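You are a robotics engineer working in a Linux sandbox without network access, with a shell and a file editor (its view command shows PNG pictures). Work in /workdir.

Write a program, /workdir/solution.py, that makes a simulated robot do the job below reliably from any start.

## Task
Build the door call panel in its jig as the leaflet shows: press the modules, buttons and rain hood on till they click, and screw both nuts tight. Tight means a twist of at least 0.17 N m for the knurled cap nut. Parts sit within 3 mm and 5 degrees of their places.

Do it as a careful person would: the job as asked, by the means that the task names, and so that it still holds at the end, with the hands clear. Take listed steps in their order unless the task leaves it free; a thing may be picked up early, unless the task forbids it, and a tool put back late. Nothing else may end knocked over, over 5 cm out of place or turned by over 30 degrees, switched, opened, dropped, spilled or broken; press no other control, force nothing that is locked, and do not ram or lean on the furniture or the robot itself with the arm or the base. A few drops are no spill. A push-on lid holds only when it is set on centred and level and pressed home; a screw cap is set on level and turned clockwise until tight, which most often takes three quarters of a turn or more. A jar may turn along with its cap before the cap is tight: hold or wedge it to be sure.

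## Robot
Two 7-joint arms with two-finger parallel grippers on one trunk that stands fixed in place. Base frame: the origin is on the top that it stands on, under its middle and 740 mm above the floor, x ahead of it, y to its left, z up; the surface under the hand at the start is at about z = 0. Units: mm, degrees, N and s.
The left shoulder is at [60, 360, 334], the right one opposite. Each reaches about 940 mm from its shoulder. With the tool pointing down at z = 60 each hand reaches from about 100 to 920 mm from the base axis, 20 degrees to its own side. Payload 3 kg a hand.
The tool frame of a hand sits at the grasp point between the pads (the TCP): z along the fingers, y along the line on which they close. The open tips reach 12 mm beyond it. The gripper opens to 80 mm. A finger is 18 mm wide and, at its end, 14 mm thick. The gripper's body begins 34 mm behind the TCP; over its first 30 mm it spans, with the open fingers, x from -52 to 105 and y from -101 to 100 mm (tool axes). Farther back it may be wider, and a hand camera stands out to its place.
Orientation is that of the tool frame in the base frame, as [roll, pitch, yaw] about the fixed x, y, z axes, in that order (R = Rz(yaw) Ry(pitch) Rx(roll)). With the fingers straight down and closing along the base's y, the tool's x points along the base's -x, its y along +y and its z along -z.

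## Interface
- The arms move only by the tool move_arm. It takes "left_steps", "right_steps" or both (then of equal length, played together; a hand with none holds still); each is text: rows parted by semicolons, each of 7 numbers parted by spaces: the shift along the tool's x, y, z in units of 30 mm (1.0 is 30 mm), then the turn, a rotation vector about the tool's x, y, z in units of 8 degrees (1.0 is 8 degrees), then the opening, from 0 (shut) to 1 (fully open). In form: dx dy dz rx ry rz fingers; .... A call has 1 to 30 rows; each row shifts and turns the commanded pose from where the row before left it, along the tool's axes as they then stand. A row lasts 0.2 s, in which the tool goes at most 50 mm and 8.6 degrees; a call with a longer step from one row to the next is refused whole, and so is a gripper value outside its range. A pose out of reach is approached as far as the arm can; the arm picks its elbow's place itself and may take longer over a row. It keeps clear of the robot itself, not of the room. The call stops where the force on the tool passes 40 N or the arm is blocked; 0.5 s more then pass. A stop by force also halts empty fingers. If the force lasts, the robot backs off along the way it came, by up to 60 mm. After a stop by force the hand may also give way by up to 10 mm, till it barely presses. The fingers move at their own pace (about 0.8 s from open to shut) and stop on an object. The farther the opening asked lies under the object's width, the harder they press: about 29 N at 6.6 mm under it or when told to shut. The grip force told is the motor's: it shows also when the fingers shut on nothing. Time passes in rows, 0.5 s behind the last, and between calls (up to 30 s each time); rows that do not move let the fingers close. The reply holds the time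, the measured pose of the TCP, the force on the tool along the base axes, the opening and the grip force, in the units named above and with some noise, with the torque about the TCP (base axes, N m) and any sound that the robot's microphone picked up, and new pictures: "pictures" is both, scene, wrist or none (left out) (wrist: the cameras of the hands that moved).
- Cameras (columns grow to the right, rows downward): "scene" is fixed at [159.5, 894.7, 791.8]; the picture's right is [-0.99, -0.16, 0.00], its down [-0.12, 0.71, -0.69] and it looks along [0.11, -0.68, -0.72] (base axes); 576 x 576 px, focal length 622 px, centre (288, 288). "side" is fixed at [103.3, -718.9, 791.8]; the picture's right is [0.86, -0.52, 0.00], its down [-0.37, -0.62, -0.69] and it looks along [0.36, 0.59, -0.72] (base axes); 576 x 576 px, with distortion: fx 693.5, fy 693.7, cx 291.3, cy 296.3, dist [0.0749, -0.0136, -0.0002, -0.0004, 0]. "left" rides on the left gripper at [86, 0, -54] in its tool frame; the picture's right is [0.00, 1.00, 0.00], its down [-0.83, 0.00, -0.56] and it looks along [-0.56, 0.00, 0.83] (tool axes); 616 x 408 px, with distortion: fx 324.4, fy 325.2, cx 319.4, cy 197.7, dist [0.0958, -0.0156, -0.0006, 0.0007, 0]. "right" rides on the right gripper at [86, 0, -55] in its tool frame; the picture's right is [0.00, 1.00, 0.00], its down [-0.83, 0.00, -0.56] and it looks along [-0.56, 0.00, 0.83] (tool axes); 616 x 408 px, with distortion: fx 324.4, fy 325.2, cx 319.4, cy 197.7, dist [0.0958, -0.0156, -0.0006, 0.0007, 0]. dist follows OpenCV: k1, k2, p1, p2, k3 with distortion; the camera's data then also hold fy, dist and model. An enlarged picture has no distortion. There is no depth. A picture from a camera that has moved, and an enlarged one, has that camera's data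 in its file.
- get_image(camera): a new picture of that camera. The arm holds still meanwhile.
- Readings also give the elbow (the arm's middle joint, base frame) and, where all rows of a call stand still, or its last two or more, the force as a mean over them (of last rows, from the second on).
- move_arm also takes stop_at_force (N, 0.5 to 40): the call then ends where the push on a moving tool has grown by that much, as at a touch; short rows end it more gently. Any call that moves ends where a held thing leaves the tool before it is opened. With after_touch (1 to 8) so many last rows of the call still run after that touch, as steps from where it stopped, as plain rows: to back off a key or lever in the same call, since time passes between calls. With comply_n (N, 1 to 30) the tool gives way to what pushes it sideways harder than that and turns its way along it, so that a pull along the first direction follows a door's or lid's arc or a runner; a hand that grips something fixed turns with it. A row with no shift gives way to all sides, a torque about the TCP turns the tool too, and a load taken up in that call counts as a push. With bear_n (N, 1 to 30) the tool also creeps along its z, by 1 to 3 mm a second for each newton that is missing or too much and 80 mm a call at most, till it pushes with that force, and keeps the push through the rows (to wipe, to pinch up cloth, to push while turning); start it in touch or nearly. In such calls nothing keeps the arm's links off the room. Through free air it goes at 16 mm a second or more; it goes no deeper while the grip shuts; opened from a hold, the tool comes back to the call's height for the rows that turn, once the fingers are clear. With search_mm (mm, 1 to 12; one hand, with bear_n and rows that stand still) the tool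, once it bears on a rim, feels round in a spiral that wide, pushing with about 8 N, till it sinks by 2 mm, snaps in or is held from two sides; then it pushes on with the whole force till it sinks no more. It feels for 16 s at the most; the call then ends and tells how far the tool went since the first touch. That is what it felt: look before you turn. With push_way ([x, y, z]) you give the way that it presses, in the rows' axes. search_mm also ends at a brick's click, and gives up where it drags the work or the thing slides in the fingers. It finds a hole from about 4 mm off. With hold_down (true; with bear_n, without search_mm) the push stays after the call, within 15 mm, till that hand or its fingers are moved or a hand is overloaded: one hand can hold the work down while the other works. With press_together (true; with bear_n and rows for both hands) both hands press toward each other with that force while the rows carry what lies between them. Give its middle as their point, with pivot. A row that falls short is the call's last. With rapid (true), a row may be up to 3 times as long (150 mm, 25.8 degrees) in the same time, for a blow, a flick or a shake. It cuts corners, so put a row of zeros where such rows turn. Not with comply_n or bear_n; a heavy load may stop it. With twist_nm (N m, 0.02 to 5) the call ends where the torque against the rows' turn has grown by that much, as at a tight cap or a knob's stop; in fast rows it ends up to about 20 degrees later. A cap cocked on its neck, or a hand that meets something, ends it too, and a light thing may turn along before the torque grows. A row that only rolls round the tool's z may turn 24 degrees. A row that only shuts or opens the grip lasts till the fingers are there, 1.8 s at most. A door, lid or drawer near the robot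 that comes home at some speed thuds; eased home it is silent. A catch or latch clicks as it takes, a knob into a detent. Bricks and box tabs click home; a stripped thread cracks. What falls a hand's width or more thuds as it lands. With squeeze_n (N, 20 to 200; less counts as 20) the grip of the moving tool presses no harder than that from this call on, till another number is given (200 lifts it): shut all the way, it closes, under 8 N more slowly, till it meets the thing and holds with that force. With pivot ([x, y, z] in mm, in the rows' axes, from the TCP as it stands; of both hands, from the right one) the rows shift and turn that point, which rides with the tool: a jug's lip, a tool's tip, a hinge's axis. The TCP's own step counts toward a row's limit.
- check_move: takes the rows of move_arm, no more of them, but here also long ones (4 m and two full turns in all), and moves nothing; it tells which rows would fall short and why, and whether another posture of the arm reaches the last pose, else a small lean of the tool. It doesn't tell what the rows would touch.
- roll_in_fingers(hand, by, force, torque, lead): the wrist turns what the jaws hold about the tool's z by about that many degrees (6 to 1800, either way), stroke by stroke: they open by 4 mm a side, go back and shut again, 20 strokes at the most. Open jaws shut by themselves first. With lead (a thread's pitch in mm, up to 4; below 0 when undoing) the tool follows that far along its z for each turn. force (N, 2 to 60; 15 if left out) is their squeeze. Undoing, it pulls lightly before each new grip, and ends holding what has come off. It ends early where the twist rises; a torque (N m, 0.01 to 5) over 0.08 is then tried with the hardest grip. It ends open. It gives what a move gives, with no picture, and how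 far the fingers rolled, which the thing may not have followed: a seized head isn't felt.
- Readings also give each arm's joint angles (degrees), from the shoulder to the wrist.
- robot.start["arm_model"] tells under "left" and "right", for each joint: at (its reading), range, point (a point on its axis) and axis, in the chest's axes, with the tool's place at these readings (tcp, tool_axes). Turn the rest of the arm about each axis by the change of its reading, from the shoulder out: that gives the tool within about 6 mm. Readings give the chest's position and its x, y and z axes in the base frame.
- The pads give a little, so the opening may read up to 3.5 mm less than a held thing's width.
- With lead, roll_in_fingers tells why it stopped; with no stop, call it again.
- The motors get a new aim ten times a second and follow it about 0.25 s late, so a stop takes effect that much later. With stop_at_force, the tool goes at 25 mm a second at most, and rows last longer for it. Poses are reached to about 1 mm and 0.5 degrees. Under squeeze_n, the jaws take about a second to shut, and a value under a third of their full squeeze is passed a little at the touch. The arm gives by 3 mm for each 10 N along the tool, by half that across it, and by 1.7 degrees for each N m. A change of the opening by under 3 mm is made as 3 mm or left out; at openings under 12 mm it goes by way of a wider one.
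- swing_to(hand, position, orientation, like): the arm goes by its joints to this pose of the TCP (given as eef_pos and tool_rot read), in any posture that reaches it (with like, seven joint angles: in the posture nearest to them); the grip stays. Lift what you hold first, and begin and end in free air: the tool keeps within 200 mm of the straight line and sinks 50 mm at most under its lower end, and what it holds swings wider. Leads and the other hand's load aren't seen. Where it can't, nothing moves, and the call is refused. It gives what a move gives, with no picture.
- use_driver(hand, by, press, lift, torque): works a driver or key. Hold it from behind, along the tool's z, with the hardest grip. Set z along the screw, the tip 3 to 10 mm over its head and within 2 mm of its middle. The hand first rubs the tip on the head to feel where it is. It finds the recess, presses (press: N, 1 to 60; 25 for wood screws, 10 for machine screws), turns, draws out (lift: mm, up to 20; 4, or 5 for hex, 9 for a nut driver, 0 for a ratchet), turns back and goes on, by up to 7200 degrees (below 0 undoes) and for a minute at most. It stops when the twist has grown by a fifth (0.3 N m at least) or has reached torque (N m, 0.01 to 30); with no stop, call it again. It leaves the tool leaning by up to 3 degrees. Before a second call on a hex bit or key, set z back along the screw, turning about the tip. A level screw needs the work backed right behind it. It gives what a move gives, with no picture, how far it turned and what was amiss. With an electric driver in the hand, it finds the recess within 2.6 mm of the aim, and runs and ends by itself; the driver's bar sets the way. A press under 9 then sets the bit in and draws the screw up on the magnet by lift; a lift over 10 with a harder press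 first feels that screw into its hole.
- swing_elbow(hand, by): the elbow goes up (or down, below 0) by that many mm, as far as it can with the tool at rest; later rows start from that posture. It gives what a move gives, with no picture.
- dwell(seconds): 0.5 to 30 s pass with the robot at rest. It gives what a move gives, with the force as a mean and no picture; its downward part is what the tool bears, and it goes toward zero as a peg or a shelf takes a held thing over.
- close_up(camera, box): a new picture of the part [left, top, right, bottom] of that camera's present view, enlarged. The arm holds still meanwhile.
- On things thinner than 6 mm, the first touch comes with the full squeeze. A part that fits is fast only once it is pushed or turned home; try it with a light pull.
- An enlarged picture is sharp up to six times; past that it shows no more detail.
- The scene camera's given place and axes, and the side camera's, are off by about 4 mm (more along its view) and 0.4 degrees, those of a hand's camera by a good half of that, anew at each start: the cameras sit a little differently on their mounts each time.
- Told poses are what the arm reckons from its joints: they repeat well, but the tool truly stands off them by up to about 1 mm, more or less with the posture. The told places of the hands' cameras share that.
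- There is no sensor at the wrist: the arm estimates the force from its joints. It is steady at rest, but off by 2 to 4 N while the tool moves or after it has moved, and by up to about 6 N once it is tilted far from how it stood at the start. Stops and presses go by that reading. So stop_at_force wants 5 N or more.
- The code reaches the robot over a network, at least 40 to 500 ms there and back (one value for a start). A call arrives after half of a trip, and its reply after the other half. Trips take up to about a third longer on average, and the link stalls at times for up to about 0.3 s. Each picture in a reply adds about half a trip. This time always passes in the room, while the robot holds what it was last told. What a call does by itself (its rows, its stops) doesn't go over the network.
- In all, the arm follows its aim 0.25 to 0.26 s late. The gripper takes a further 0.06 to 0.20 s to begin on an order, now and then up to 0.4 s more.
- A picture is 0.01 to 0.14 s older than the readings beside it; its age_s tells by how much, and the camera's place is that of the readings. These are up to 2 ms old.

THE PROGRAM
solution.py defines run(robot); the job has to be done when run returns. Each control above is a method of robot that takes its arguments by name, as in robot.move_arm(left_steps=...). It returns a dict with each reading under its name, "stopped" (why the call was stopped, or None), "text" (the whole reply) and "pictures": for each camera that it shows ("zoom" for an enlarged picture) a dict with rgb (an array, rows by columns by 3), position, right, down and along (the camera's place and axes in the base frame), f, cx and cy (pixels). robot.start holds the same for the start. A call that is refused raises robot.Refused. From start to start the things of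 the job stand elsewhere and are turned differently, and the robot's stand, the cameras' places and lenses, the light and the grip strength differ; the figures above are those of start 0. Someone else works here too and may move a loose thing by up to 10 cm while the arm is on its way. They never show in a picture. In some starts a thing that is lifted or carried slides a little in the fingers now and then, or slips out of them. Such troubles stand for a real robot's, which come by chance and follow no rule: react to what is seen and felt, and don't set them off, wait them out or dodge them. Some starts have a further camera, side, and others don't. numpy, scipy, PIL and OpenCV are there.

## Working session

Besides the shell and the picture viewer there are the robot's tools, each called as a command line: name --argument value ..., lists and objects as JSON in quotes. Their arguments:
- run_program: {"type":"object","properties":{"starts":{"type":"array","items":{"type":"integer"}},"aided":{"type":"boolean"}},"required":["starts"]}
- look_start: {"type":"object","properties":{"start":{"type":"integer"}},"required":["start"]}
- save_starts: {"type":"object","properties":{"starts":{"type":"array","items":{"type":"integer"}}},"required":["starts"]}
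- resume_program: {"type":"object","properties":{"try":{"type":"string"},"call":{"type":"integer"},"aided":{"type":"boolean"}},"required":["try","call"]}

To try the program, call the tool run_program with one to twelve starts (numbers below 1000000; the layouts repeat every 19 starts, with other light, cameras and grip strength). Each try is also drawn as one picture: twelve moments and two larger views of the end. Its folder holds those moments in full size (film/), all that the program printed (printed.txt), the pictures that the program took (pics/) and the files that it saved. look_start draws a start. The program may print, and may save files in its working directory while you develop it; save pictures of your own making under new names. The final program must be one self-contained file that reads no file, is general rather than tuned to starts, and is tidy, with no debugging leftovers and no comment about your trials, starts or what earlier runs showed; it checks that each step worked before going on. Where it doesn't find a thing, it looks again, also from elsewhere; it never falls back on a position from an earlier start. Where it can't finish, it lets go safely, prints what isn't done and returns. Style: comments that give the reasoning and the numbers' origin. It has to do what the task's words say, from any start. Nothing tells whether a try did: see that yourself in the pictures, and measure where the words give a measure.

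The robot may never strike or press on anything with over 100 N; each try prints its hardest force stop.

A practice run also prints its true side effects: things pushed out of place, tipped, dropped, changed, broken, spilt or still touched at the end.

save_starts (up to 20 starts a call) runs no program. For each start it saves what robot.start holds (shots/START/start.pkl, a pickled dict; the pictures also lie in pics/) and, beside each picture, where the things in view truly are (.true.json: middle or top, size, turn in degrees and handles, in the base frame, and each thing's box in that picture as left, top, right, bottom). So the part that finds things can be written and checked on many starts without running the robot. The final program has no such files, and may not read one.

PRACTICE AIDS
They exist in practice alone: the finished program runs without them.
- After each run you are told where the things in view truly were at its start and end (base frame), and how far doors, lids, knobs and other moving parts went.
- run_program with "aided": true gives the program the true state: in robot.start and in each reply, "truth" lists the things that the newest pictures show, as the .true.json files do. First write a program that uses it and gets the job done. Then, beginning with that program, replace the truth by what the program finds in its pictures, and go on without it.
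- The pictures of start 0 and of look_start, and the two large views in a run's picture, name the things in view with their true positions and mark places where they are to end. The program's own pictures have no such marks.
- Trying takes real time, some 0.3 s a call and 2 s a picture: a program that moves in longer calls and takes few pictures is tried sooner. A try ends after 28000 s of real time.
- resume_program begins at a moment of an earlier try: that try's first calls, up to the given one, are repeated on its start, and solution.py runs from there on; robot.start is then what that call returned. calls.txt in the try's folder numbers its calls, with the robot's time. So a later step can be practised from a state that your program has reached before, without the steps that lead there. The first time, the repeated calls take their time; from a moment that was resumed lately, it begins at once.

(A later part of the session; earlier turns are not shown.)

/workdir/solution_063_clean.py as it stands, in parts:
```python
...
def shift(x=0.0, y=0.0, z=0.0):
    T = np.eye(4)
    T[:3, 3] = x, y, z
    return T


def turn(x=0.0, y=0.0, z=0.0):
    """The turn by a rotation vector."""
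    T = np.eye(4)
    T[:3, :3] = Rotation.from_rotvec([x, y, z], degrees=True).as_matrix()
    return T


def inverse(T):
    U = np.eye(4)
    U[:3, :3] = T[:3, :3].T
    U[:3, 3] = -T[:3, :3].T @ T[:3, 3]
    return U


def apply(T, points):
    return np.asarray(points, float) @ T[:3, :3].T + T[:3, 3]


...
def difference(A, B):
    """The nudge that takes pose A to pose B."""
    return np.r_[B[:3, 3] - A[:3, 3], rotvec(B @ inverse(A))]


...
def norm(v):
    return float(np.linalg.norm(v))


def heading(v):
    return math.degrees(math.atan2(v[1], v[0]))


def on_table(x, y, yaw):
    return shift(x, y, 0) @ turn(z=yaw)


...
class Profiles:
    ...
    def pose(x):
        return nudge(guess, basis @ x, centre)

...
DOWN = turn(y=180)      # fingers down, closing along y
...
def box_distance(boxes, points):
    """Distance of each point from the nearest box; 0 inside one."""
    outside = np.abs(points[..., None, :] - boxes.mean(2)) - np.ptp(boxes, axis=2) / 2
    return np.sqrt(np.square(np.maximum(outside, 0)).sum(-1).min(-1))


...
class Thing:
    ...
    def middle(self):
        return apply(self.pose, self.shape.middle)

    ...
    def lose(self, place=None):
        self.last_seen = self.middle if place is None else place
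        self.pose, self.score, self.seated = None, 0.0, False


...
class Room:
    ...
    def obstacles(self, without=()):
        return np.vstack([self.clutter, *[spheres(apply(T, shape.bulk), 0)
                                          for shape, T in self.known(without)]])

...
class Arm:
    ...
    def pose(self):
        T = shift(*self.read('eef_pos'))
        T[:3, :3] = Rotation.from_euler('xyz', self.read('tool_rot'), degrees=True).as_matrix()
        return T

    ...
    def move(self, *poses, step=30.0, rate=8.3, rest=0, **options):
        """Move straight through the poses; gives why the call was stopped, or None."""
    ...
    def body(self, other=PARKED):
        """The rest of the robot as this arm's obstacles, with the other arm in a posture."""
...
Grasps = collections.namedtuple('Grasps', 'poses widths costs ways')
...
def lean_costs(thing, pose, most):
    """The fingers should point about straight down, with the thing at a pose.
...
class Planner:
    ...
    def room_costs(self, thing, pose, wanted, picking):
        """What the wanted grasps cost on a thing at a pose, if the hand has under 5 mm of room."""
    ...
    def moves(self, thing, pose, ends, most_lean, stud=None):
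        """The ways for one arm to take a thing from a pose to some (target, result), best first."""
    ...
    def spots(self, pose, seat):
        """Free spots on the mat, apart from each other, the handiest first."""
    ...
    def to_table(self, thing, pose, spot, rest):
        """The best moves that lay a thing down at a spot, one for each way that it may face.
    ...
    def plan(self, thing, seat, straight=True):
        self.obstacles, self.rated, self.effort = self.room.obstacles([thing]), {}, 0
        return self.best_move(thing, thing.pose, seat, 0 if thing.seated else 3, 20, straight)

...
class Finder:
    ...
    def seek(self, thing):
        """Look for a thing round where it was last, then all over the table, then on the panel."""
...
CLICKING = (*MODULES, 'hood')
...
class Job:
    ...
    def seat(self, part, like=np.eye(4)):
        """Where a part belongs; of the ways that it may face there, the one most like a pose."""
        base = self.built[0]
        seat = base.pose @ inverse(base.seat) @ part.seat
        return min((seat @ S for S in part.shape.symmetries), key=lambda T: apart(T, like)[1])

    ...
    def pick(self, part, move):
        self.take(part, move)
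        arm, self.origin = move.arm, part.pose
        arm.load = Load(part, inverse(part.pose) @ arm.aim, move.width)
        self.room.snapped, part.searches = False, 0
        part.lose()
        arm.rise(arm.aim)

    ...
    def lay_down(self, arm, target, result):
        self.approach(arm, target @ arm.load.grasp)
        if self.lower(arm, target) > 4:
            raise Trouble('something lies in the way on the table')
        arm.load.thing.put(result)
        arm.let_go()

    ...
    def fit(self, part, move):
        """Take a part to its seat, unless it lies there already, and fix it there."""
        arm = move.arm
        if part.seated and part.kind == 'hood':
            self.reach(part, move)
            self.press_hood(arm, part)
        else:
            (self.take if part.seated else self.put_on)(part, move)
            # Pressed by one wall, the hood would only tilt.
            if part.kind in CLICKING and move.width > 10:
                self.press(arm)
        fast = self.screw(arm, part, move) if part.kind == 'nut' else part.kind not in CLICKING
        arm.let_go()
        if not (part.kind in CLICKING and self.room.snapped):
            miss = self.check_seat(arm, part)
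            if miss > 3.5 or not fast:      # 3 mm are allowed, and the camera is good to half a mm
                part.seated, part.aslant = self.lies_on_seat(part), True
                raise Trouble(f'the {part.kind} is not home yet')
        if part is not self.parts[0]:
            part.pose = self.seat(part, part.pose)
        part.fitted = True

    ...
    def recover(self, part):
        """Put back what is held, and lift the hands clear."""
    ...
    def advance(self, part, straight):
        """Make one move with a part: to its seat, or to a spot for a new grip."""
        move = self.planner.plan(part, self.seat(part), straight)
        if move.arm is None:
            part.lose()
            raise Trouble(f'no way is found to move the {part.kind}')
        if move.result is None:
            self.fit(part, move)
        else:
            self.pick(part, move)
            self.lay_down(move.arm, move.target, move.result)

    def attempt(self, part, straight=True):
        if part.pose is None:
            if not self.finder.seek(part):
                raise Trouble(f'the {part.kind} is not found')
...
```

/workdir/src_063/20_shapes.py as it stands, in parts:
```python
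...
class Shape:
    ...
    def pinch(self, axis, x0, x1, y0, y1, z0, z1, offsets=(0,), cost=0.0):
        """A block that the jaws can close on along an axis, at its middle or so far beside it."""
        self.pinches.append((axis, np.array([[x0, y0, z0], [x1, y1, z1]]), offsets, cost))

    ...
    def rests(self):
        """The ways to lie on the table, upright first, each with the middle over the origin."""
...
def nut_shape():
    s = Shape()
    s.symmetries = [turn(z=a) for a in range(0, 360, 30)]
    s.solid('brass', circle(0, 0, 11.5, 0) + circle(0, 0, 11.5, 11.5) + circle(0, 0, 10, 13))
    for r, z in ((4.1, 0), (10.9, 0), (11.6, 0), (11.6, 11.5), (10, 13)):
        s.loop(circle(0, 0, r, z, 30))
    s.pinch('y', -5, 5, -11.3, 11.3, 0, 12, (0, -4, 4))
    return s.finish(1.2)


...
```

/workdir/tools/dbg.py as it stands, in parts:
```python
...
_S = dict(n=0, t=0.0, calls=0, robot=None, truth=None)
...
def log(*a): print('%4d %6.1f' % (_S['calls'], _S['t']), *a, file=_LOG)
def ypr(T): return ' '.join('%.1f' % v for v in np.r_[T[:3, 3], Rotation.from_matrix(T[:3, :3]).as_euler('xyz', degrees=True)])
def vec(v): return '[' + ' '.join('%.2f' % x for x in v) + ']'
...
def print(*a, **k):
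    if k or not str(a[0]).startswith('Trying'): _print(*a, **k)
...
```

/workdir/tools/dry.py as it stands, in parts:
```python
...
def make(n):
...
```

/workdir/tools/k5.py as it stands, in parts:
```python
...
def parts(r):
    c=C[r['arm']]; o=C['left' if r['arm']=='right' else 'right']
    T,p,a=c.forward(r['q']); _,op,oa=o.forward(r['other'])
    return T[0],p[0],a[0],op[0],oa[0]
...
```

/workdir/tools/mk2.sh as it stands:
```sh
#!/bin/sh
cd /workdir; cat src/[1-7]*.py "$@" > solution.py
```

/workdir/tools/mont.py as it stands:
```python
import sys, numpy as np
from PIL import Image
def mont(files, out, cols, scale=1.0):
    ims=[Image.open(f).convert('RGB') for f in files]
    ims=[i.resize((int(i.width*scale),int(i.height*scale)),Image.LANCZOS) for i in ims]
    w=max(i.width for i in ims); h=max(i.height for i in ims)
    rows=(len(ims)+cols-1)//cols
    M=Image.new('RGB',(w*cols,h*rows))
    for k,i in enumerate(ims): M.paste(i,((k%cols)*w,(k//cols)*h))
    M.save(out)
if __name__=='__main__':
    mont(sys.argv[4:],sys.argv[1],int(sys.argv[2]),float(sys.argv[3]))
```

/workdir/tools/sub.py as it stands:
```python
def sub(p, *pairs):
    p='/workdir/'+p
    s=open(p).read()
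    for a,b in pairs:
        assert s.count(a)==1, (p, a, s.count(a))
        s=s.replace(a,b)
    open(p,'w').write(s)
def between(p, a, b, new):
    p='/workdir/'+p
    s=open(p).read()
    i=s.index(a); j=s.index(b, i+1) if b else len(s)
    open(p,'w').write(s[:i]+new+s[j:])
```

View /workdir/view/m.png

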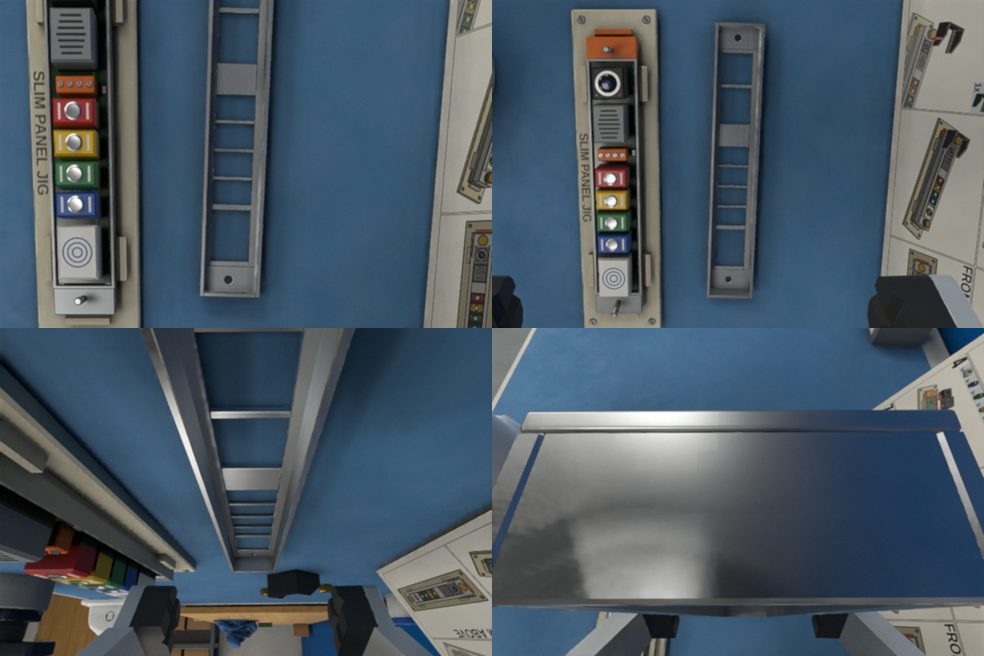

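```bash
cd /workdir; R=runs/063_start4120; L=$(ls $R/pics | grep png | sort -n | tail -60 | awk 'NR%10==0 || NR==59' | tail -6); echo $L; python3 tools/mont.py view/m.png 3 0.7 $(for f in $L; do echo $R/pics/$f; done); grep -n "" $R/calls.txt | awk '{print $4}' | uniq -c | tail -3; awk '$4=="move_arm"' $R/calls.txt | tail -4 | cut -c1-100
```

```text
1386_zoom.png 1419_zoom.png 1452_zoom.png 1482_zoom.png 1513_zoom.png 1515_zoom.png
      1 dwell
      1 close_up
      9 swing_to
1300 2141.5 s move_arm
1301 2143.4 s move_arm
1304 2149.2 s move_arm
1406 2265.6 s move_arm
```

View /workdir/view/m.png

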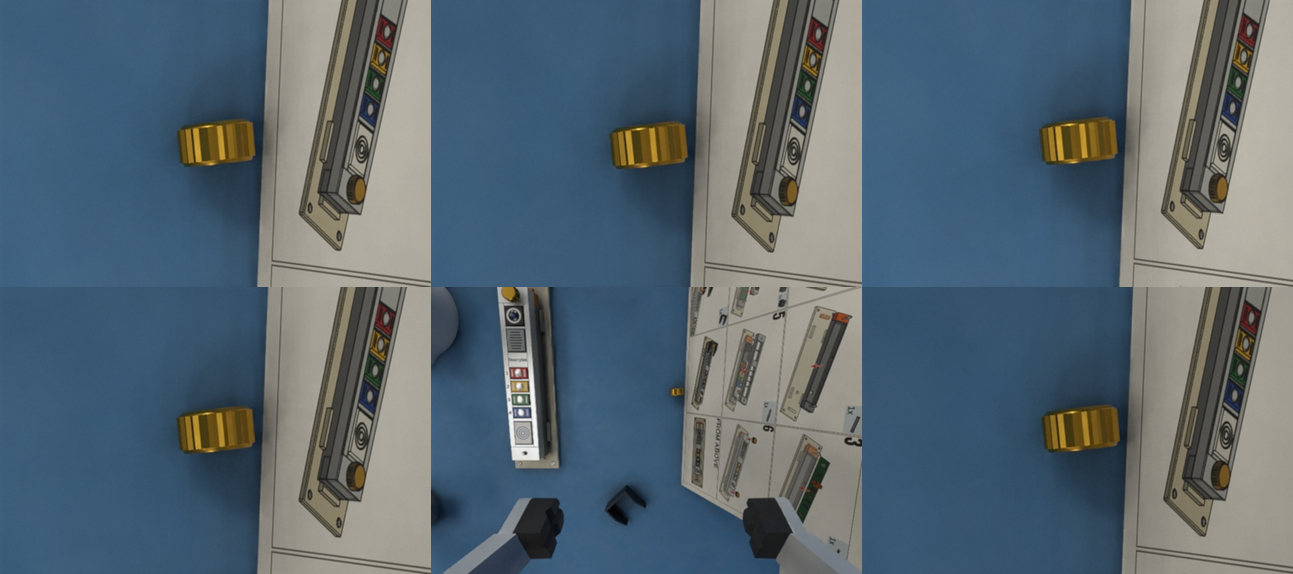

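```bash
cd /workdir; sed -n 240,268p src/20_shapes.py; sed -n 292,299p src/20_shapes.py; cd tools; cat > /tmp/e.py <<'EOF'
from sub import *
sub('src/20_shapes.py',
("""    s.pinch('y', -5, 5, -11.3, 11.3, 0, 12, (0, -4, 4))
""",
"""    s.pinch('y', -5, 5, -11.3, 11.3, 0, 12, (0, -4, 4))
    s.pinch('z', -8, 8, -8, 8, 0, 13)       # for one that has rolled up against something
"""))
EOF
python3 - < /tmp/e.py; cat > tight.py <<'EOF'
"""Parts dropped at the leaflet's foot or the panel's side: tight.py WHERE KIND.."""
import sys
from dry import *
def place(job,f,where,rng,most=30):
    obst=np.vstack([job.room.obstacles([f]),job.arms[0].body()]); obst=obst[obst[:,2]<40]
    while True:
        k=rng.integers(len(f.shape.rests)); rest=f.shape.rests[k]; yaw=rng.uniform(0,360); gap=rng.uniform(1,most)
        if rest[2,3]>100 or f.shape.is_long and k: continue
        T=turn(z=yaw)@rest; c=apply(T,f.shape.corners)
        if where=='leaf': B=job.room.leaflet.pose; T=shift(rng.uniform(-180,180),-96.5-gap-c[:,1].max())@T
        else:
            B=job.jig.pose; s=rng.choice([-1,1]); e=job.jig.shape.bounds[0][1][1]
            T=shift(rng.uniform(-150,150),s*(e+gap+(-s*c[:,1]).max()))@T
        T=on_table(*B[:2,3],heading(B[:3,0]))@T
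        if (box_distance(f.shape.bounds,apply(inverse(T),obst[:,:3]))-obst[:,3]).min()>0 or f.kind=='nut' and (np.linalg.norm(obst[:,:3]-apply(T,f.shape.middle),axis=1)-obst[:,3]).min()>13: return T,k,yaw,gap
if __name__=='__main__':
  where=sys.argv[1]
  for kind in sys.argv[2:]:
    rng=np.random.default_rng(1); out=[]; t0=time.process_time()
    for n in range(16):
        r,job=make(n); i=next(i for i,t in enumerate(job.parts) if t.kind==kind); f=job.parts[i]
        for t in job.parts[:i]: t.pose=job.seat(t); t.fitted=t.seated=True
        if kind!='fascia' and i<9 and where=='leaf': job.parts[9].pose=None
        f.pose,k,yaw,gap=place(job,f,where,rng); m=job.planner.plan(f,job.seat(f))
        if m.arm is None:
            m=job.planner.squaring(f) if hasattr(job.planner,'squaring') else m
            out.append('%s(n%d r%d y%d g%d)'%('NONE' if m.arm is None else 'sq',n,k,yaw%90,gap))
    print(where,kind,'T%d'%(time.process_time()-t0),len(out),'of 16:',*out,flush=True)
EOF
time (for k in camera red reader nut hood board; do echo leaf $k; echo jig $k; done | xargs -P 2 -L 1 timeout 280 python3 tight.py)
```

```text
def module_shape(name):
    _, length, colour, _ = MODULES[name]
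    s, a = Shape(), length / 2
    s.symmetries.append(turn(z=180))
    s.box('black', -a, a, -15, 15, 0, 6, edges='top foot sides')
    s.box('pcb', -a, a, -15, 15, 6, 7.6, edges='top')
    s.box(colour, -a, a, -15, 15, 7.6, 25, 1.5)
    if name == 'camera':
        for r in (9, 11.5):
            s.loop(circle(0, 0, r, 25.5, 24))
    elif name == 'speaker':
        for i in range(-3, 4):
            half = 10.5 - abs(i)
            s.loop(rectangle(4.2 * i - 0.9, 4.2 * i + 0.9, -half, half, 25))
    elif name == 'reader':
        for r in (3, 4, 6.5, 7.5, 10.2, 11.2):
            s.loop(circle(0, 0, r, 25, 24))
    else:
        s.loop(circle(0, 0, 6.2, 25.3))
        for b in (-1, 1):
            s.loop(rectangle(-5.5, 5.5, 9.5 * b, 11.3 * b, 25))
        s.loop(rectangle(-4.8, 4.8, -11.3, 11.3, 0))
    s.pinch('y', -a, a, -15, 15, 0, 23.5, (0, -a / 3, a / 3))
    s.pinch('x', -a, a, -15, 15, 0, 23.5, (0, -7, 7, -13, 13), cost=0.3)
    s.pinch('z', -a, a, -14, 14, 0, 25, (0, -5, 5), cost=0.6)
    return s.finish(1.2)


            s.line((-24.5, 20.5 * a, z), (25.5, 20.5 * a, z), (25.5, 24.5 * a, z))
        for z in (0, 18):
            s.line((27.5, 24.5 * a, z), (27.5, 27.5 * a, z))
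        s.pinch('y', -20, 6, 26 * a - 1.5, 26 * a + 1.5, 12, 33, (0, -7, 7), cost=2.5)
    s.pinch('y', -27.5, 14, -27.5, 27.5, 0, 33, (0, -10, 10))
    s.pinch('x', -27.5, -24.5, -20, 20, 12, 33, (0, -8, 8), cost=2.0)
    return s.finish(1.5)

leaf camera T61 0 of 16:
leaf red T52 0 of 16:
jig camera T158 1 of 16: NONE(n4 r3 y55 g6)
leaf reader T65 0 of 16:
jig red T120 1 of 16: NONE(n4 r3 y55 g6)
leaf nut T97 0 of 16:
jig reader T131 1 of 16: NONE(n4 r3 y55 g6)
leaf hood T72 6 of 16: NONE(n1 r3 y22 g13) NONE(n8 r4 y79 g15) NONE(n10 r4 y14 g16) NONE(n13 r3 y3 g22) NONE(n14 r3 y65 g23) NONE(n15 r4 y18 g6)
Still running in the background as job /tmp/bash_jobs.1000/f8edba047a7b (pid 7764).
```

```bash
cd /workdir; J=/tmp/bash_jobs.1000/f8edba047a7b; for i in $(seq 50); do [ -f $J/rc ] && break; sleep 10; done; cat $J/rc; grep "of 16" $J/stdout; cat $J/stderr | tail; cmp solution.py solution_063_clean.py; diff -r src src_063
```

```text
0
leaf camera T61 0 of 16:
leaf red T52 0 of 16:
jig camera T158 1 of 16: NONE(n4 r3 y55 g6)
leaf reader T65 0 of 16:
jig red T120 1 of 16: NONE(n4 r3 y55 g6)
leaf nut T97 0 of 16:
jig reader T131 1 of 16: NONE(n4 r3 y55 g6)
leaf hood T72 6 of 16: NONE(n1 r3 y22 g13) NONE(n8 r4 y79 g15) NONE(n10 r4 y14 g16) NONE(n13 r3 y3 g22) NONE(n14 r3 y65 g23) NONE(n15 r4 y18 g6)
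jig nut T234 3 of 16: NONE(n4 r2 y55 g6) NONE(n7 r2 y79 g15) NONE(n9 r1 y10 g14)
leaf board T4 0 of 16:
jig board T14 1 of 16: NONE(n8 r0 y18 g19)
jig hood T207 3 of 16: NONE(n2 r3 y9 g22) NONE(n3 r4 y13 g9) NONE(n6 r4 y79 g15)

real	10m58.975s
user	20m31.134s
sys	0m1.704s
diff -r src/20_shapes.py src_063/20_shapes.py
276d275
<     s.pinch('z', -8, 8, -8, 8, 0, 13)       # for one that has rolled up against something
```

```bash
cd /workdir/tools; cat > why.py <<'EOF'
import sys
from tight import *
def case(where,kind,want):
    rng=np.random.default_rng(1)
    for n in range(16):
        r,job=make(n); i=next(i for i,t in enumerate(job.parts) if t.kind==kind); f=job.parts[i]
        for t in job.parts[:i]: t.pose=job.seat(t); t.fitted=t.seated=True
        if kind!='fascia' and i<9 and where=='leaf': job.parts[9].pose=None
        f.pose,k,yaw,gap=place(job,f,where,rng)
        if n in want: yield n,r,job,f
CASES=[('jig','camera',[4]),('jig','red',[4]),('jig','nut',[4,7,9]),('jig','board',[8]),('leaf','hood',[1,8,10,13,14,15]),('jig','hood',[2,3,6])]
def skew(shape,pose):
    rows=[]
    for way,(yaw,l) in enumerate(itertools.product(range(0,360,15),range(-45,46,15))):
        T=inverse(pose)@shift(*apply(pose,shape.middle))@turn(z=yaw)@turn(y=l)@DOWN
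        a=apply(inverse(T),shape.corners)[:,1]
        if np.ptp(a)<72: rows+=[(T@shift(y=(a.max()+a.min())/2,z=-b),np.ptp(a).round(),b/5,way) for b in (0,5,10,15)]
    return Grasps(*map(np.array,zip(*rows)))
if __name__=='__main__':
  import dev
  for where,kind,want in CASES:
    for n,r,job,f in case(where,kind,want):
        P=job.planner; out=[]; g=P.moves.__globals__; old=g['holds']
        for name in ('square','skew'):
            if name=='skew':
                if f.shape.is_long: continue
                S=skew(f.shape,f.pose); g['holds']=lambda t:S
            P.obstacles,P.rated=job.room.obstacles([f]),{}
            G=g['holds'](f); c=G.costs+lean_costs(f,f.pose,45); c=c+P.room_costs(f,f.pose,np.isfinite(c),True)
            ms=P.moves(f,f.pose,[(f.pose,None)],45)
            out.append('%s room %d moves %d %s'%(name,np.isfinite(c).sum(),len(ms),'%.1f w%d'%(ms[0].cost,ms[0].width) if ms else ''))
        g['holds']=old
        print(where,kind,n,f.middle.round(),'jig',job.jig.pose[:2,3].round(),*out,sep=' | ',flush=True)
EOF
time timeout 550 python3 why.py
```

```text
jig | camera | 4 | [185. 321.  12.] | jig | [255. 250.] | square room 413 moves 0  | skew room 179 moves 0 
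jig | red | 4 | [189. 321.  12.] | jig | [255. 250.] | square room 369 moves 0  | skew room 157 moves 1 9.3 w32
jig | nut | 4 | [195. 321.   7.] | jig | [255. 250.] | square room 52 moves 0  | skew room 43 moves 0 
jig | nut | 7 | [186. 315.   7.] | jig | [255. 200.] | square room 106 moves 0  | skew room 67 moves 0 
jig | nut | 9 | [186. 281.  12.] | jig | [255. 150.] | square room 286 moves 0  | skew room 147 moves 1 10.8 w17
jig | board | 8 | [ 75. 231.   8.] | jig | [255. 250.] | square room 58 moves 0 
leaf | hood | 1 | [491.  33.  28.] | jig | [255. 150.] | square room 0 moves 0  | skew room 112 moves 90 0.4 w46
leaf | hood | 8 | [483. 458.  28.] | jig | [255. 250.] | square room 0 moves 0  | skew room 111 moves 33 0.4 w55
leaf | hood | 10 | [526. 161.  28.] | jig | [255. 200.] | square room 0 moves 0  | skew room 102 moves 80 0.4 w63
leaf | hood | 13 | [470. 334.  28.] | jig | [205. 200.] | square room 0 moves 0  | skew room 125 moves 58 0.4 w56
leaf | hood | 14 | [502. 239.  28.] | jig | [255. 250.] | square room 0 moves 0  | skew room 166 moves 111 0.4 w42
leaf | hood | 15 | [486. 431.  28.] | jig | [205. 200.] | square room 0 moves 0  | skew room 110 moves 32 0.4 w40
jig | hood | 2 | [341.  39.  28.] | jig | [255.  50.] | square room 0 moves 0  | skew room 314 moves 214 0.4 w57
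jig | hood | 3 | [173. -36.  27.] | jig | [255. -50.] | square room 0 moves 0  | skew room 249 moves 139 0.4 w47
jig | hood | 6 | [176. 265.  28.] | jig | [255. 150.] | square room 0 moves 0  | skew room 287 moves 5 7.1 w63
real	0m35.609s
user	0m35.323s
sys	0m0.222s
```

```bash
cd /workdir/tools; cat > rests.py <<'EOF'
"""Every rest of a part, in free space: rests.py KIND.."""
import sys
from dry import *
for kind in sys.argv[1:]:
    out=[]
    for k in range(6):
      for n,yaw in ((0,20),(4,125)):
        r,job=make(n); i=next(i for i,t in enumerate(job.parts) if t.kind==kind); f=job.parts[i]
        if k>=len(f.shape.rests): continue
        for t in job.parts[:i]: t.pose=job.seat(t); t.fitted=t.seated=True
        for t in job.parts[i+1:]: t.pose=None
        f.pose=on_table(420,-60,yaw)@f.shape.rests[k]; seq=[]
        for _ in range(4):
            m=job.planner.plan(f,job.seat(f))
            if m.arm is None: seq.append('NONE'); break
            seq.append('%.0f/w%d'%(m.cost,m.width))
            if m.result is None: break
            f.pose=m.result
        out.append('r%d '%k+'>'.join(seq))
    print(kind,*out,sep=' | ',flush=True)
EOF
timeout 100 python3 rests.py hood
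cat > /tmp/e.py <<'EOF'
from sub import *
sub('src/20_shapes.py',
("""        s.pinch('y', -20, 6, 26 * a - 1.5, 26 * a + 1.5, 12, 33, (0, -7, 7), cost=2.5)
""",
"""        s.pinch('y', -20, 6, 26 * a - 1.5, 26 * a + 1.5, 12, 33, (0, -7, 7), cost=2.5)
        # Fallen on its side, it can be taken only by the edges of the upper wall.
        s.pinch('x', -27.5, 27.5, 20.5 * a, 27.5 * a, 0, 18, cost=7.0)
        s.pinch('z', -27.5, 2.5, 20.5 * a, 27.5 * a, 0, 33, cost=7.0)
"""))
EOF
python3 - < /tmp/e.py; time (echo hood nut camera red board | xargs -P 2 -n 1 timeout 250 python3 rests.py)
```

```text
hood | r0 0/w55 | r0 6/w3 | r1 5/w55>0/w55 | r1 9/w55>6/w3 | r2 4/w55>0/w55 | r2 9/w55>6/w3 | r3 6/w2>0/w55 | r3 12/w2>6/w3 | r4 10/w2>0/w55 | r4 12/w2>6/w3 | r5 8/w55>4/w55>0/w55 | r5 13/w55>9/w55>6/w3
nut | r0 3/w22 | r0 8/w22 | r1 12/w13>9/w22>3/w22 | r1 14/w22>8/w22 | r2 17/w22>9/w22>3/w22 | r2 22/w22>14/w22>8/w22
hood | r0 0/w55 | r0 6/w3 | r1 5/w55>0/w55 | r1 9/w55>6/w3 | r2 4/w55>0/w55 | r2 9/w55>6/w3 | r3 6/w2>0/w55 | r3 12/w2>6/w3 | r4 10/w2>0/w55 | r4 12/w2>6/w3 | r5 8/w55>4/w55>0/w55 | r5 13/w55>9/w55>6/w3
camera | r0 0/w30 | r0 5/w29 | r1 6/w30>4/w30>0/w30 | r1 9/w30>5/w29 | r2 4/w29>0/w30 | r2 9/w29>5/w29 | r3 8/w30>4/w30>0/w30 | r3 12/w30>9/w30>5/w29
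board | r0 3/w28 | r0 3/w11 | r1 NONE | r1 NONE | r2 NONE | r2 NONE | r3 NONE | r3 NONE
red | r0 0/w30 | r0 1/w30 | r1 7/w30>5/w30>0/w30 | r1 6/w30>1/w30 | r2 4/w17>0/w30 | r2 5/w17>1/w30 | r3 10/w30>5/w30>0/w30 | r3 10/w30>6/w30>1/w30
real	2m39.598s
user	4m52.675s
sys	0m1.290s
```

```bash
cd /workdir/tools; cat > /tmp/e.py <<'EOF'
from sub import *
sub('src/20_shapes.py',
("""        # Fallen on its side, it can be taken only by the edges of the upper wall.
""",
"""        # A last resort, for when it lies on its side with no room at its back: a wall's edges.
"""))
EOF
python3 - < /tmp/e.py; cat > /tmp/t.py <<'EOF'
import sys; sys.argv=['x']
from why import *
for where,kind,want in CASES[-2:]:
    for n,r,job,f in case(where,kind,want):
        t0=time.process_time(); m=job.planner.plan(f,job.seat(f))
        print(where,n,'NONE' if m.arm is None else '%.1f w%d'%(m.cost,m.width),'T%d'%(time.process_time()-t0),flush=True)
EOF
timeout 450 python3 - < /tmp/t.py
cat > edge.py <<'EOF'


# ---- harness: lay small parts on their sides, and take them by the fallback pinches ----
_holds = holds
def holds(thing):
    G = _holds(thing)
    return G._replace(costs=np.where(_S['only'](G), G.costs, np.inf)) if _S.get('only') else G
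def _shift(job, t, rest, only=None):
    P = job.planner
    for _ in range(3):
        if t.pose is None: job.finder.seek(t)
        P.obstacles, P.rated, _S['only'] = job.room.obstacles([t]), {}, only
        ms = [m for spot in itertools.islice(P.spots(t.pose, job.seat(t)), 4) for m in P.to_table(t, t.pose, spot, rest)[:1]]
        _S['only'] = None
        if not ms: return log('HARNESS no move')
        m = min(ms, key=lambda m: m.cost)
        log('HARNESS', t.kind, m.arm.name, 'cost %.1f w %.0f' % (m.cost, m.width), 'G', ypr(m.grasp), '->', ypr(m.result))
        try:
            job.pick(t, m); job.lay_down(m.arm, m.target, m.result); t.lose(); job.finder.seek(t)
            log('HARNESS now', ypr(t.pose), 'off', vec(difference(m.result, t.pose)[:3]), 'tilt %.0f' % np.degrees(np.arccos(min(1, m.result[2, :3] @ t.pose[2, :3])))); return
        except job.troubles: job.recover(t)
def build(self):
    nut, hood = self.parts[-2:]
    _shift(self, nut, nut.shape.rests[1]); _shift(self, nut, nut.shape.rests[1], lambda G: abs(G.widths - 13) < .1); _shift(self, nut, nut.shape.rests[0])
    rest = hood.shape.rests[3]
    _shift(self, hood, rest); _shift(self, hood, rest, lambda G: abs(G.widths - 33) < .1)
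    _shift(self, hood, hood.shape.rests[0], lambda G: (abs(G.widths - 55) < .1) & (G.costs > 7))
Job.build = build
EOF
cd ..; tools/mk2.sh tools/dbg.py tools/edge.py
```

```text
leaf 1 17.6 w33 T5
leaf 8 22.4 w55 T5
leaf 10 21.7 w55 T4
leaf 13 23.3 w55 T3
leaf 14 24.8 w33 T4
leaf 15 23.2 w33 T6
jig 2 15.6 w55 T28
jig 3 12.2 w55 T24
jig 6 15.2 w55 T21
```

run_program --starts '[4213,4218]' --aided true

```text
start 4213: the program ran to its end; ended at 511 s after 314 calls; force stops 0; side effects: none; picture: runs/064_start4213/film.png
truly, at the start (base frame, mm): panel backplate middle [354.0, 267.0, 21.0], turned -91.0 degrees; long bus board middle [389.0, 636.0, 9.0], turned 93.0 degrees; panel fascia middle [451.0, 274.0, 10.0], turned -94.0 degrees; camera module middle [470.0, 49.0, 13.0], turned -66.0 degrees; speaker module middle [519.0, -55.0, 13.0], turned 95.0 degrees; red flat button middle [427.0, 1.0, 9.0], turned 91.0 degrees; yellow flat button middle [330.0, -11.0, 9.0], turned -102.0 degrees; green flat button middle [209.0, -7.0, 9.0], turned 171.0 degrees; blue flat button middle [212.0, -156.0, 9.0], turned 104.0 degrees; reader module middle [337.0, -179.0, 13.0], turned 28.0 degrees; knurled cap nut middle [523.0, -143.0, 7.0], turned -18.0 degrees; knurled cap nut middle [349.0, -99.0, 7.0], turned -106.0 degrees; rain hood middle [177.0, -229.0, 17.0], turned 66.0 degrees; sealed screw tub middle [696.0, -250.0, 32.0], turned -86.0 degrees; leaflet middle [658.0, 133.0, 133.0], turned -88.0 degrees; wire reel middle [686.0, -360.0, 24.0], turned -83.0 degrees
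truly, at the end (base frame, mm): panel backplate middle [354.0, 267.0, 21.0], turned -91.0 degrees; long bus board middle [389.0, 636.0, 9.0], turned 93.0 degrees; panel fascia middle [451.0, 274.0, 10.0], turned -94.0 degrees; camera module middle [470.0, 49.0, 13.0], turned -66.0 degrees; speaker module middle [519.0, -55.0, 13.0], turned 95.0 degrees; red flat button middle [427.0, 1.0, 9.0], turned 91.0 degrees; yellow flat button middle [330.0, -11.0, 9.0], turned -102.0 degrees; green flat button middle [209.0, -7.0, 9.0], turned 171.0 degrees; blue flat button middle [212.0, -156.0, 9.0], turned 104.0 degrees; reader module middle [337.0, -179.0, 13.0], turned 28.0 degrees; knurled cap nut middle [523.0, -143.0, 7.0], turned -18.0 degrees; knurled cap nut middle [428.0, -281.0, 7.0], turned -92.0 degrees; rain hood middle [450.0, -180.0, 17.0], turned -60.0 degrees
Not done: backplate, board, camera, speaker, red, yellow, green, blue, reader, fascia, nut, nut, hood.

start 4218: the program ran to its end; ended at 437 s after 293 calls; force stops 0; side effects: none; picture: runs/064_start4218/film.png
truly, at the start (base frame, mm): panel backplate middle [335.0, 101.0, 21.0], turned -94.0 degrees; long bus board middle [348.0, 469.0, 9.0], turned 87.0 degrees; panel fascia middle [432.0, 94.0, 10.0], turned -81.0 degrees; camera module middle [631.0, -230.0, 13.0], turned 68.0 degrees; speaker module middle [367.0, -191.0, 13.0], turned 137.0 degrees; red flat button middle [372.0, -246.0, 9.0], turned -1.0 degrees; yellow flat button middle [458.0, -270.0, 9.0], turned -118.0 degrees; green flat button middle [318.0, -113.0, 9.0], turned 31.0 degrees; blue flat button middle [188.0, 102.0, 9.0], turned 135.0 degrees; reader module middle [181.0,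 -202.0, 13.0], turned -134.0 degrees; knurled cap nut middle [455.0, -219.0, 7.0], turned 49.0 degrees; knurled cap nut middle [457.0, -159.0, 7.0], turned -128.0 degrees; rain hood middle [302.0, -286.0, 17.0], turned -149.0 degrees; leaflet middle [629.0, 195.0, 133.0], turned -96.0 degrees; sealed screw tub middle [696.0, -400.0, 32.0], turned -86.0 degrees; wire reel middle [686.0, -510.0, 24.0], turned -83.0 degrees
truly, at the end (base frame, mm): panel backplate middle [335.0, 101.0, 21.0], turned -94.0 degrees; long bus board middle [348.0, 469.0, 9.0], turned 87.0 degrees; panel fascia middle [432.0, 94.0, 10.0], turned -81.0 degrees; camera module middle [631.0, -230.0, 13.0], turned 68.0 degrees; speaker module middle [367.0, -191.0, 13.0], turned 137.0 degrees; red flat button middle [372.0, -246.0, 9.0], turned -1.0 degrees; yellow flat button middle [458.0, -270.0, 9.0], turned -118.0 degrees; green flat button middle [318.0, -113.0, 9.0], turned 31.0 degrees; blue flat button middle [188.0, 102.0, 9.0], turned 135.0 degrees; reader module middle [181.0, -202.0, 13.0], turned -134.0 degrees; knurled cap nut middle [455.0, -219.0, 7.0], turned 49.0 degrees; knurled cap nut middle [508.0, -376.0, 7.0], turned -78.0 degrees; rain hood middle [531.0, -119.0, 17.0], turned -149.0 degrees
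Not done: backplate, board, camera, speaker, red, yellow, green, blue, reader, fascia, nut, nut, hood.
```

```bash
cd /workdir; cp solution_063_clean.py solution.py; for d in runs/064*; do echo == $d; grep "HARNESS\|TROUBLE\|leant\|grip\|lower\|STOP" $d/log.txt | cut -c1-130; done
```

```text
== runs/064_start4213
  60   85.0 HARNESS nut right cost 7.2 w 23 G -6.2 0.0 16.2 180.0 -45.0 0.0 -> 463.5 -240.0 11.5 -0.0 90.0 0.0
  70   99.7     grip r z 15.7 F [0.9, -2.7, 1.6] M [0.19, 0.1, 0.5] o 22.3 31.1 
  82  117.2 TROUBLE the nut slipped out of the fingers
  90  128.2 HARNESS nut left cost 0.4 w 13 G -6.0 0.0 6.5 90.0 0.0 90.0 -> 463.5 -240.0 11.5 -0.0 90.0 0.0
 117  182.2     grip l z 18.1 F [0.4, 1.7, -3.1] M [-0.33, 0.07, -0.02] o 12.6 31.1 
 125  194.6   lower 0.50
 150  233.4 HARNESS now 476.2 -241.8 11.5 1.2 90.0 -178.3 off [12.65 -1.78 0.01] tilt 0
 150  233.4 HARNESS nut left cost 0.4 w 13 G -6.0 0.0 6.5 -90.0 0.0 -90.0 -> 484.4 -243.2 11.5 -30.0 90.0 0.0
 177  284.1     grip l z 17.9 F [-2.3, 0.2, -0.3] M [-0.19, -0.33, 0.09] o 12.6 30.7 
 186  299.7   lower 0.49
 212  341.9 HARNESS now 484.0 -242.6 11.5 1.8 90.0 31.1 off [-0.39 0.62 -0.00] tilt 0
 212  341.9 HARNESS nut right cost 4.5 w 23 G -7.8 0.0 13.8 180.0 45.0 180.0 -> 430.0 -280.0 0.0 0.0 0.0 -150.0
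 222  356.4     grip r z 19.3 F [0.2, 1.5, 1.5] M [-0.32, -0.21, -0.01] o 22.9 30.6 
 232  374.5   lower -0.10
 241  386.2 HARNESS now 428.5 -281.0 13.1 -180.0 0.0 10.9 off [-1.46 -0.99 13.08] tilt 180
 241  386.2 HARNESS no move
 241  386.2 HARNESS no move
 241  386.2 HARNESS hood left cost 13.7 w 55 G -0.0 -33.2 18.2 180.0 -45.0 90.0 -> 450.0 -180.0 0.0 0.0 0.0 -60.0
 268  436.7     grip l z 18.5 F [0.0, -0.5, -2.7] M [-0.1, 0.07, 0.0] o 54.8 30.8 
 280  454.1   lower 0.86
 305  493.6 HARNESS now 449.8 -179.7 0.2 -0.0 0.0 -60.3 off [-0.18 0.25 0.23] tilt 0
== runs/064_start4218
  60   80.8 HARNESS nut left cost 6.6 w 23 G -6.2 0.0 16.2 180.0 -45.0 0.0 -> 550.0 -326.5 11.5 -90.0 90.0 0.0
  88  125.4     grip l z 15.9 F [3.6, 0.4, 1.6] M [-0.18, 0.25, 0.37] o 22.1 39.9 
  98  139.3   lower -0.50
 121  174.5 HARNESS now 547.0 -325.7 11.5 -177.4 90.0 -87.5 off [-2.96 0.78 0.01] tilt 0
 121  174.5 HARNESS nut right cost 0.4 w 13 G -6.0 0.0 6.5 -90.0 0.0 -90.0 -> 543.5 -320.0 11.5 -0.0 90.0 0.0
 132  194.7     grip r z 17.4 F [-0.3, -0.8, -0.8] M [0.2, -0.09, 0.14] o 12.6 38.9 
 140  206.7   lower 0.27
 149  215.2 HARNESS now 543.7 -320.1 11.5 10.5 90.0 10.4 off [0.17 -0.09 0.01] tilt 0
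 149  215.2 HARNESS nut right cost 4.7 w 23 G -6.9 0.0 14.0 180.0 -60.0 0.0 -> 510.0 -380.0 0.0 0.0 0.0 120.0
 159  229.6     grip r z 18.8 F [0.0, -0.5, -0.5] M [0.27, 0.1, -0.01] o 23.0 39.7 
 169  246.8   lower -0.32
 178  256.3 HARNESS now 508.3 -376.4 -0.2 -0.0 0.0 118.4 off [-1.70 3.55 -0.16] tilt 0
 178  256.3 HARNESS hood right cost 4.2 w 3 G -26.0 -1.7 28.8 -180.0 -45.0 -90.0 -> 513.5 -120.0 27.5 90.0 0.0 90.0
 190  273.3     grip r z 29.5 F [-0.5, 0.9, -0.3] M [-0.14, -0.14, 0.0] o 3.1 45.0 
 201  290.9   lower -0.04
 222  314.7 HARNESS now 502.7 -116.6 1.1 -0.1 -0.1 89.5 off [-10.78 3.35 -26.42] tilt 90
 222  314.7 HARNESS no move
 222  314.7 HARNESS hood left cost 9.5 w 55 G -0.0 -24.0 16.0 180.0 0.0 -90.0 -> 530.0 -120.0 0.0 0.0 0.0 -150.0
 249  369.1     grip l z 16.1 F [0.4, -0.8, -0.6] M [0.1, -0.06, 0.03] o 55.1 40.1 
 259  383.9   lower -0.51
 284  421.3 HARNESS now 531.8 -119.3 0.1 0.0 0.0 -149.3 off [1.81 0.72 0.13] tilt 0
```

```bash
cd /workdir/tools; cat > /tmp/e.py <<'EOF'
from sub import *
sub('src/70_job.py',
("""            if part.kind in CLICKING and move.width > 10:
""",
"""            by_wall = part.kind == 'hood' and (move.width < 10 or abs(move.grasp[1, 3]) > 5)
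            if part.kind in CLICKING and not by_wall:
"""),
("""            self.lay_down(move.arm, move.target, move.result)
""",
"""            self.lay_down(move.arm, move.target, move.result)
            # On its rim a nut looks much the same both ways round, so it is sought anew once flat.
            if part.kind == 'nut' and self.origin[2, 2] < 0.5 < move.result[2, 2]:
                part.lose()
"""))
EOF
python3 - < /tmp/e.py; cd ..; tools/mk2.sh; awk 'length>100' solution.py | wc -l; cp solution.py solution_065_clean.py; rm -rf src_065; cp -r src src_065; diff solution_063_clean.py solution.py; cd tools; (echo 0 5 13 | xargs -P 2 -n 1 timeout 250 python3 dry.py) | cut -c1-230
```

```text
0
362a363
>     s.pinch('z', -8, 8, -8, 8, 0, 13)       # for one that has rolled up against something
382a384,386
>         # A last resort, for when it lies on its side with no room at its back: a wall's edges.
>         s.pinch('x', -27.5, 27.5, 20.5 * a, 27.5 * a, 0, 18, cost=7.0)
>         s.pinch('z', -27.5, 2.5, 20.5 * a, 27.5 * a, 0, 33, cost=7.0)
2216c2220,2221
<             if part.kind in CLICKING and move.width > 10:
---
>             by_wall = part.kind == 'hood' and (move.width < 10 or abs(move.grasp[1, 3]) > 5)
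>             if part.kind in CLICKING and not by_wall:
2258a2264,2266
>             # On its rim a nut looks much the same both ways round, so it is sought anew once flat.
>             if part.kind == 'nut' and self.origin[2, 2] < 0.5 < move.result[2, 2]:
>                 part.lose()
0 T45 sw184 boa l 6.2 w28 l15/15 | blu r 12.0 w30 l-30/45>(370,-120)
5 T63 sw245 cam r 5.1 w29 l-15/-15 | red r 10.0 w30 l-15/-15>(480,-6) | fas l 4.2 w48 l0/0 !!seat: the left arm cannot reach down there | fas l 4.3 w48 l0/0 !!seat: the left arm cannot reach down there | nut r 7.9 w22 l0/0 | hoo r
13 T103 sw242 cam r 6.0 w29 l-15/-15 | spe r 5.7 w30 l-15/-15 | gre r 9.2 w30 l45/-30>(450,-80) | nut r 12.5 w22 l-30/-30 | hoo r 6.4 w2 l-30/-30
```

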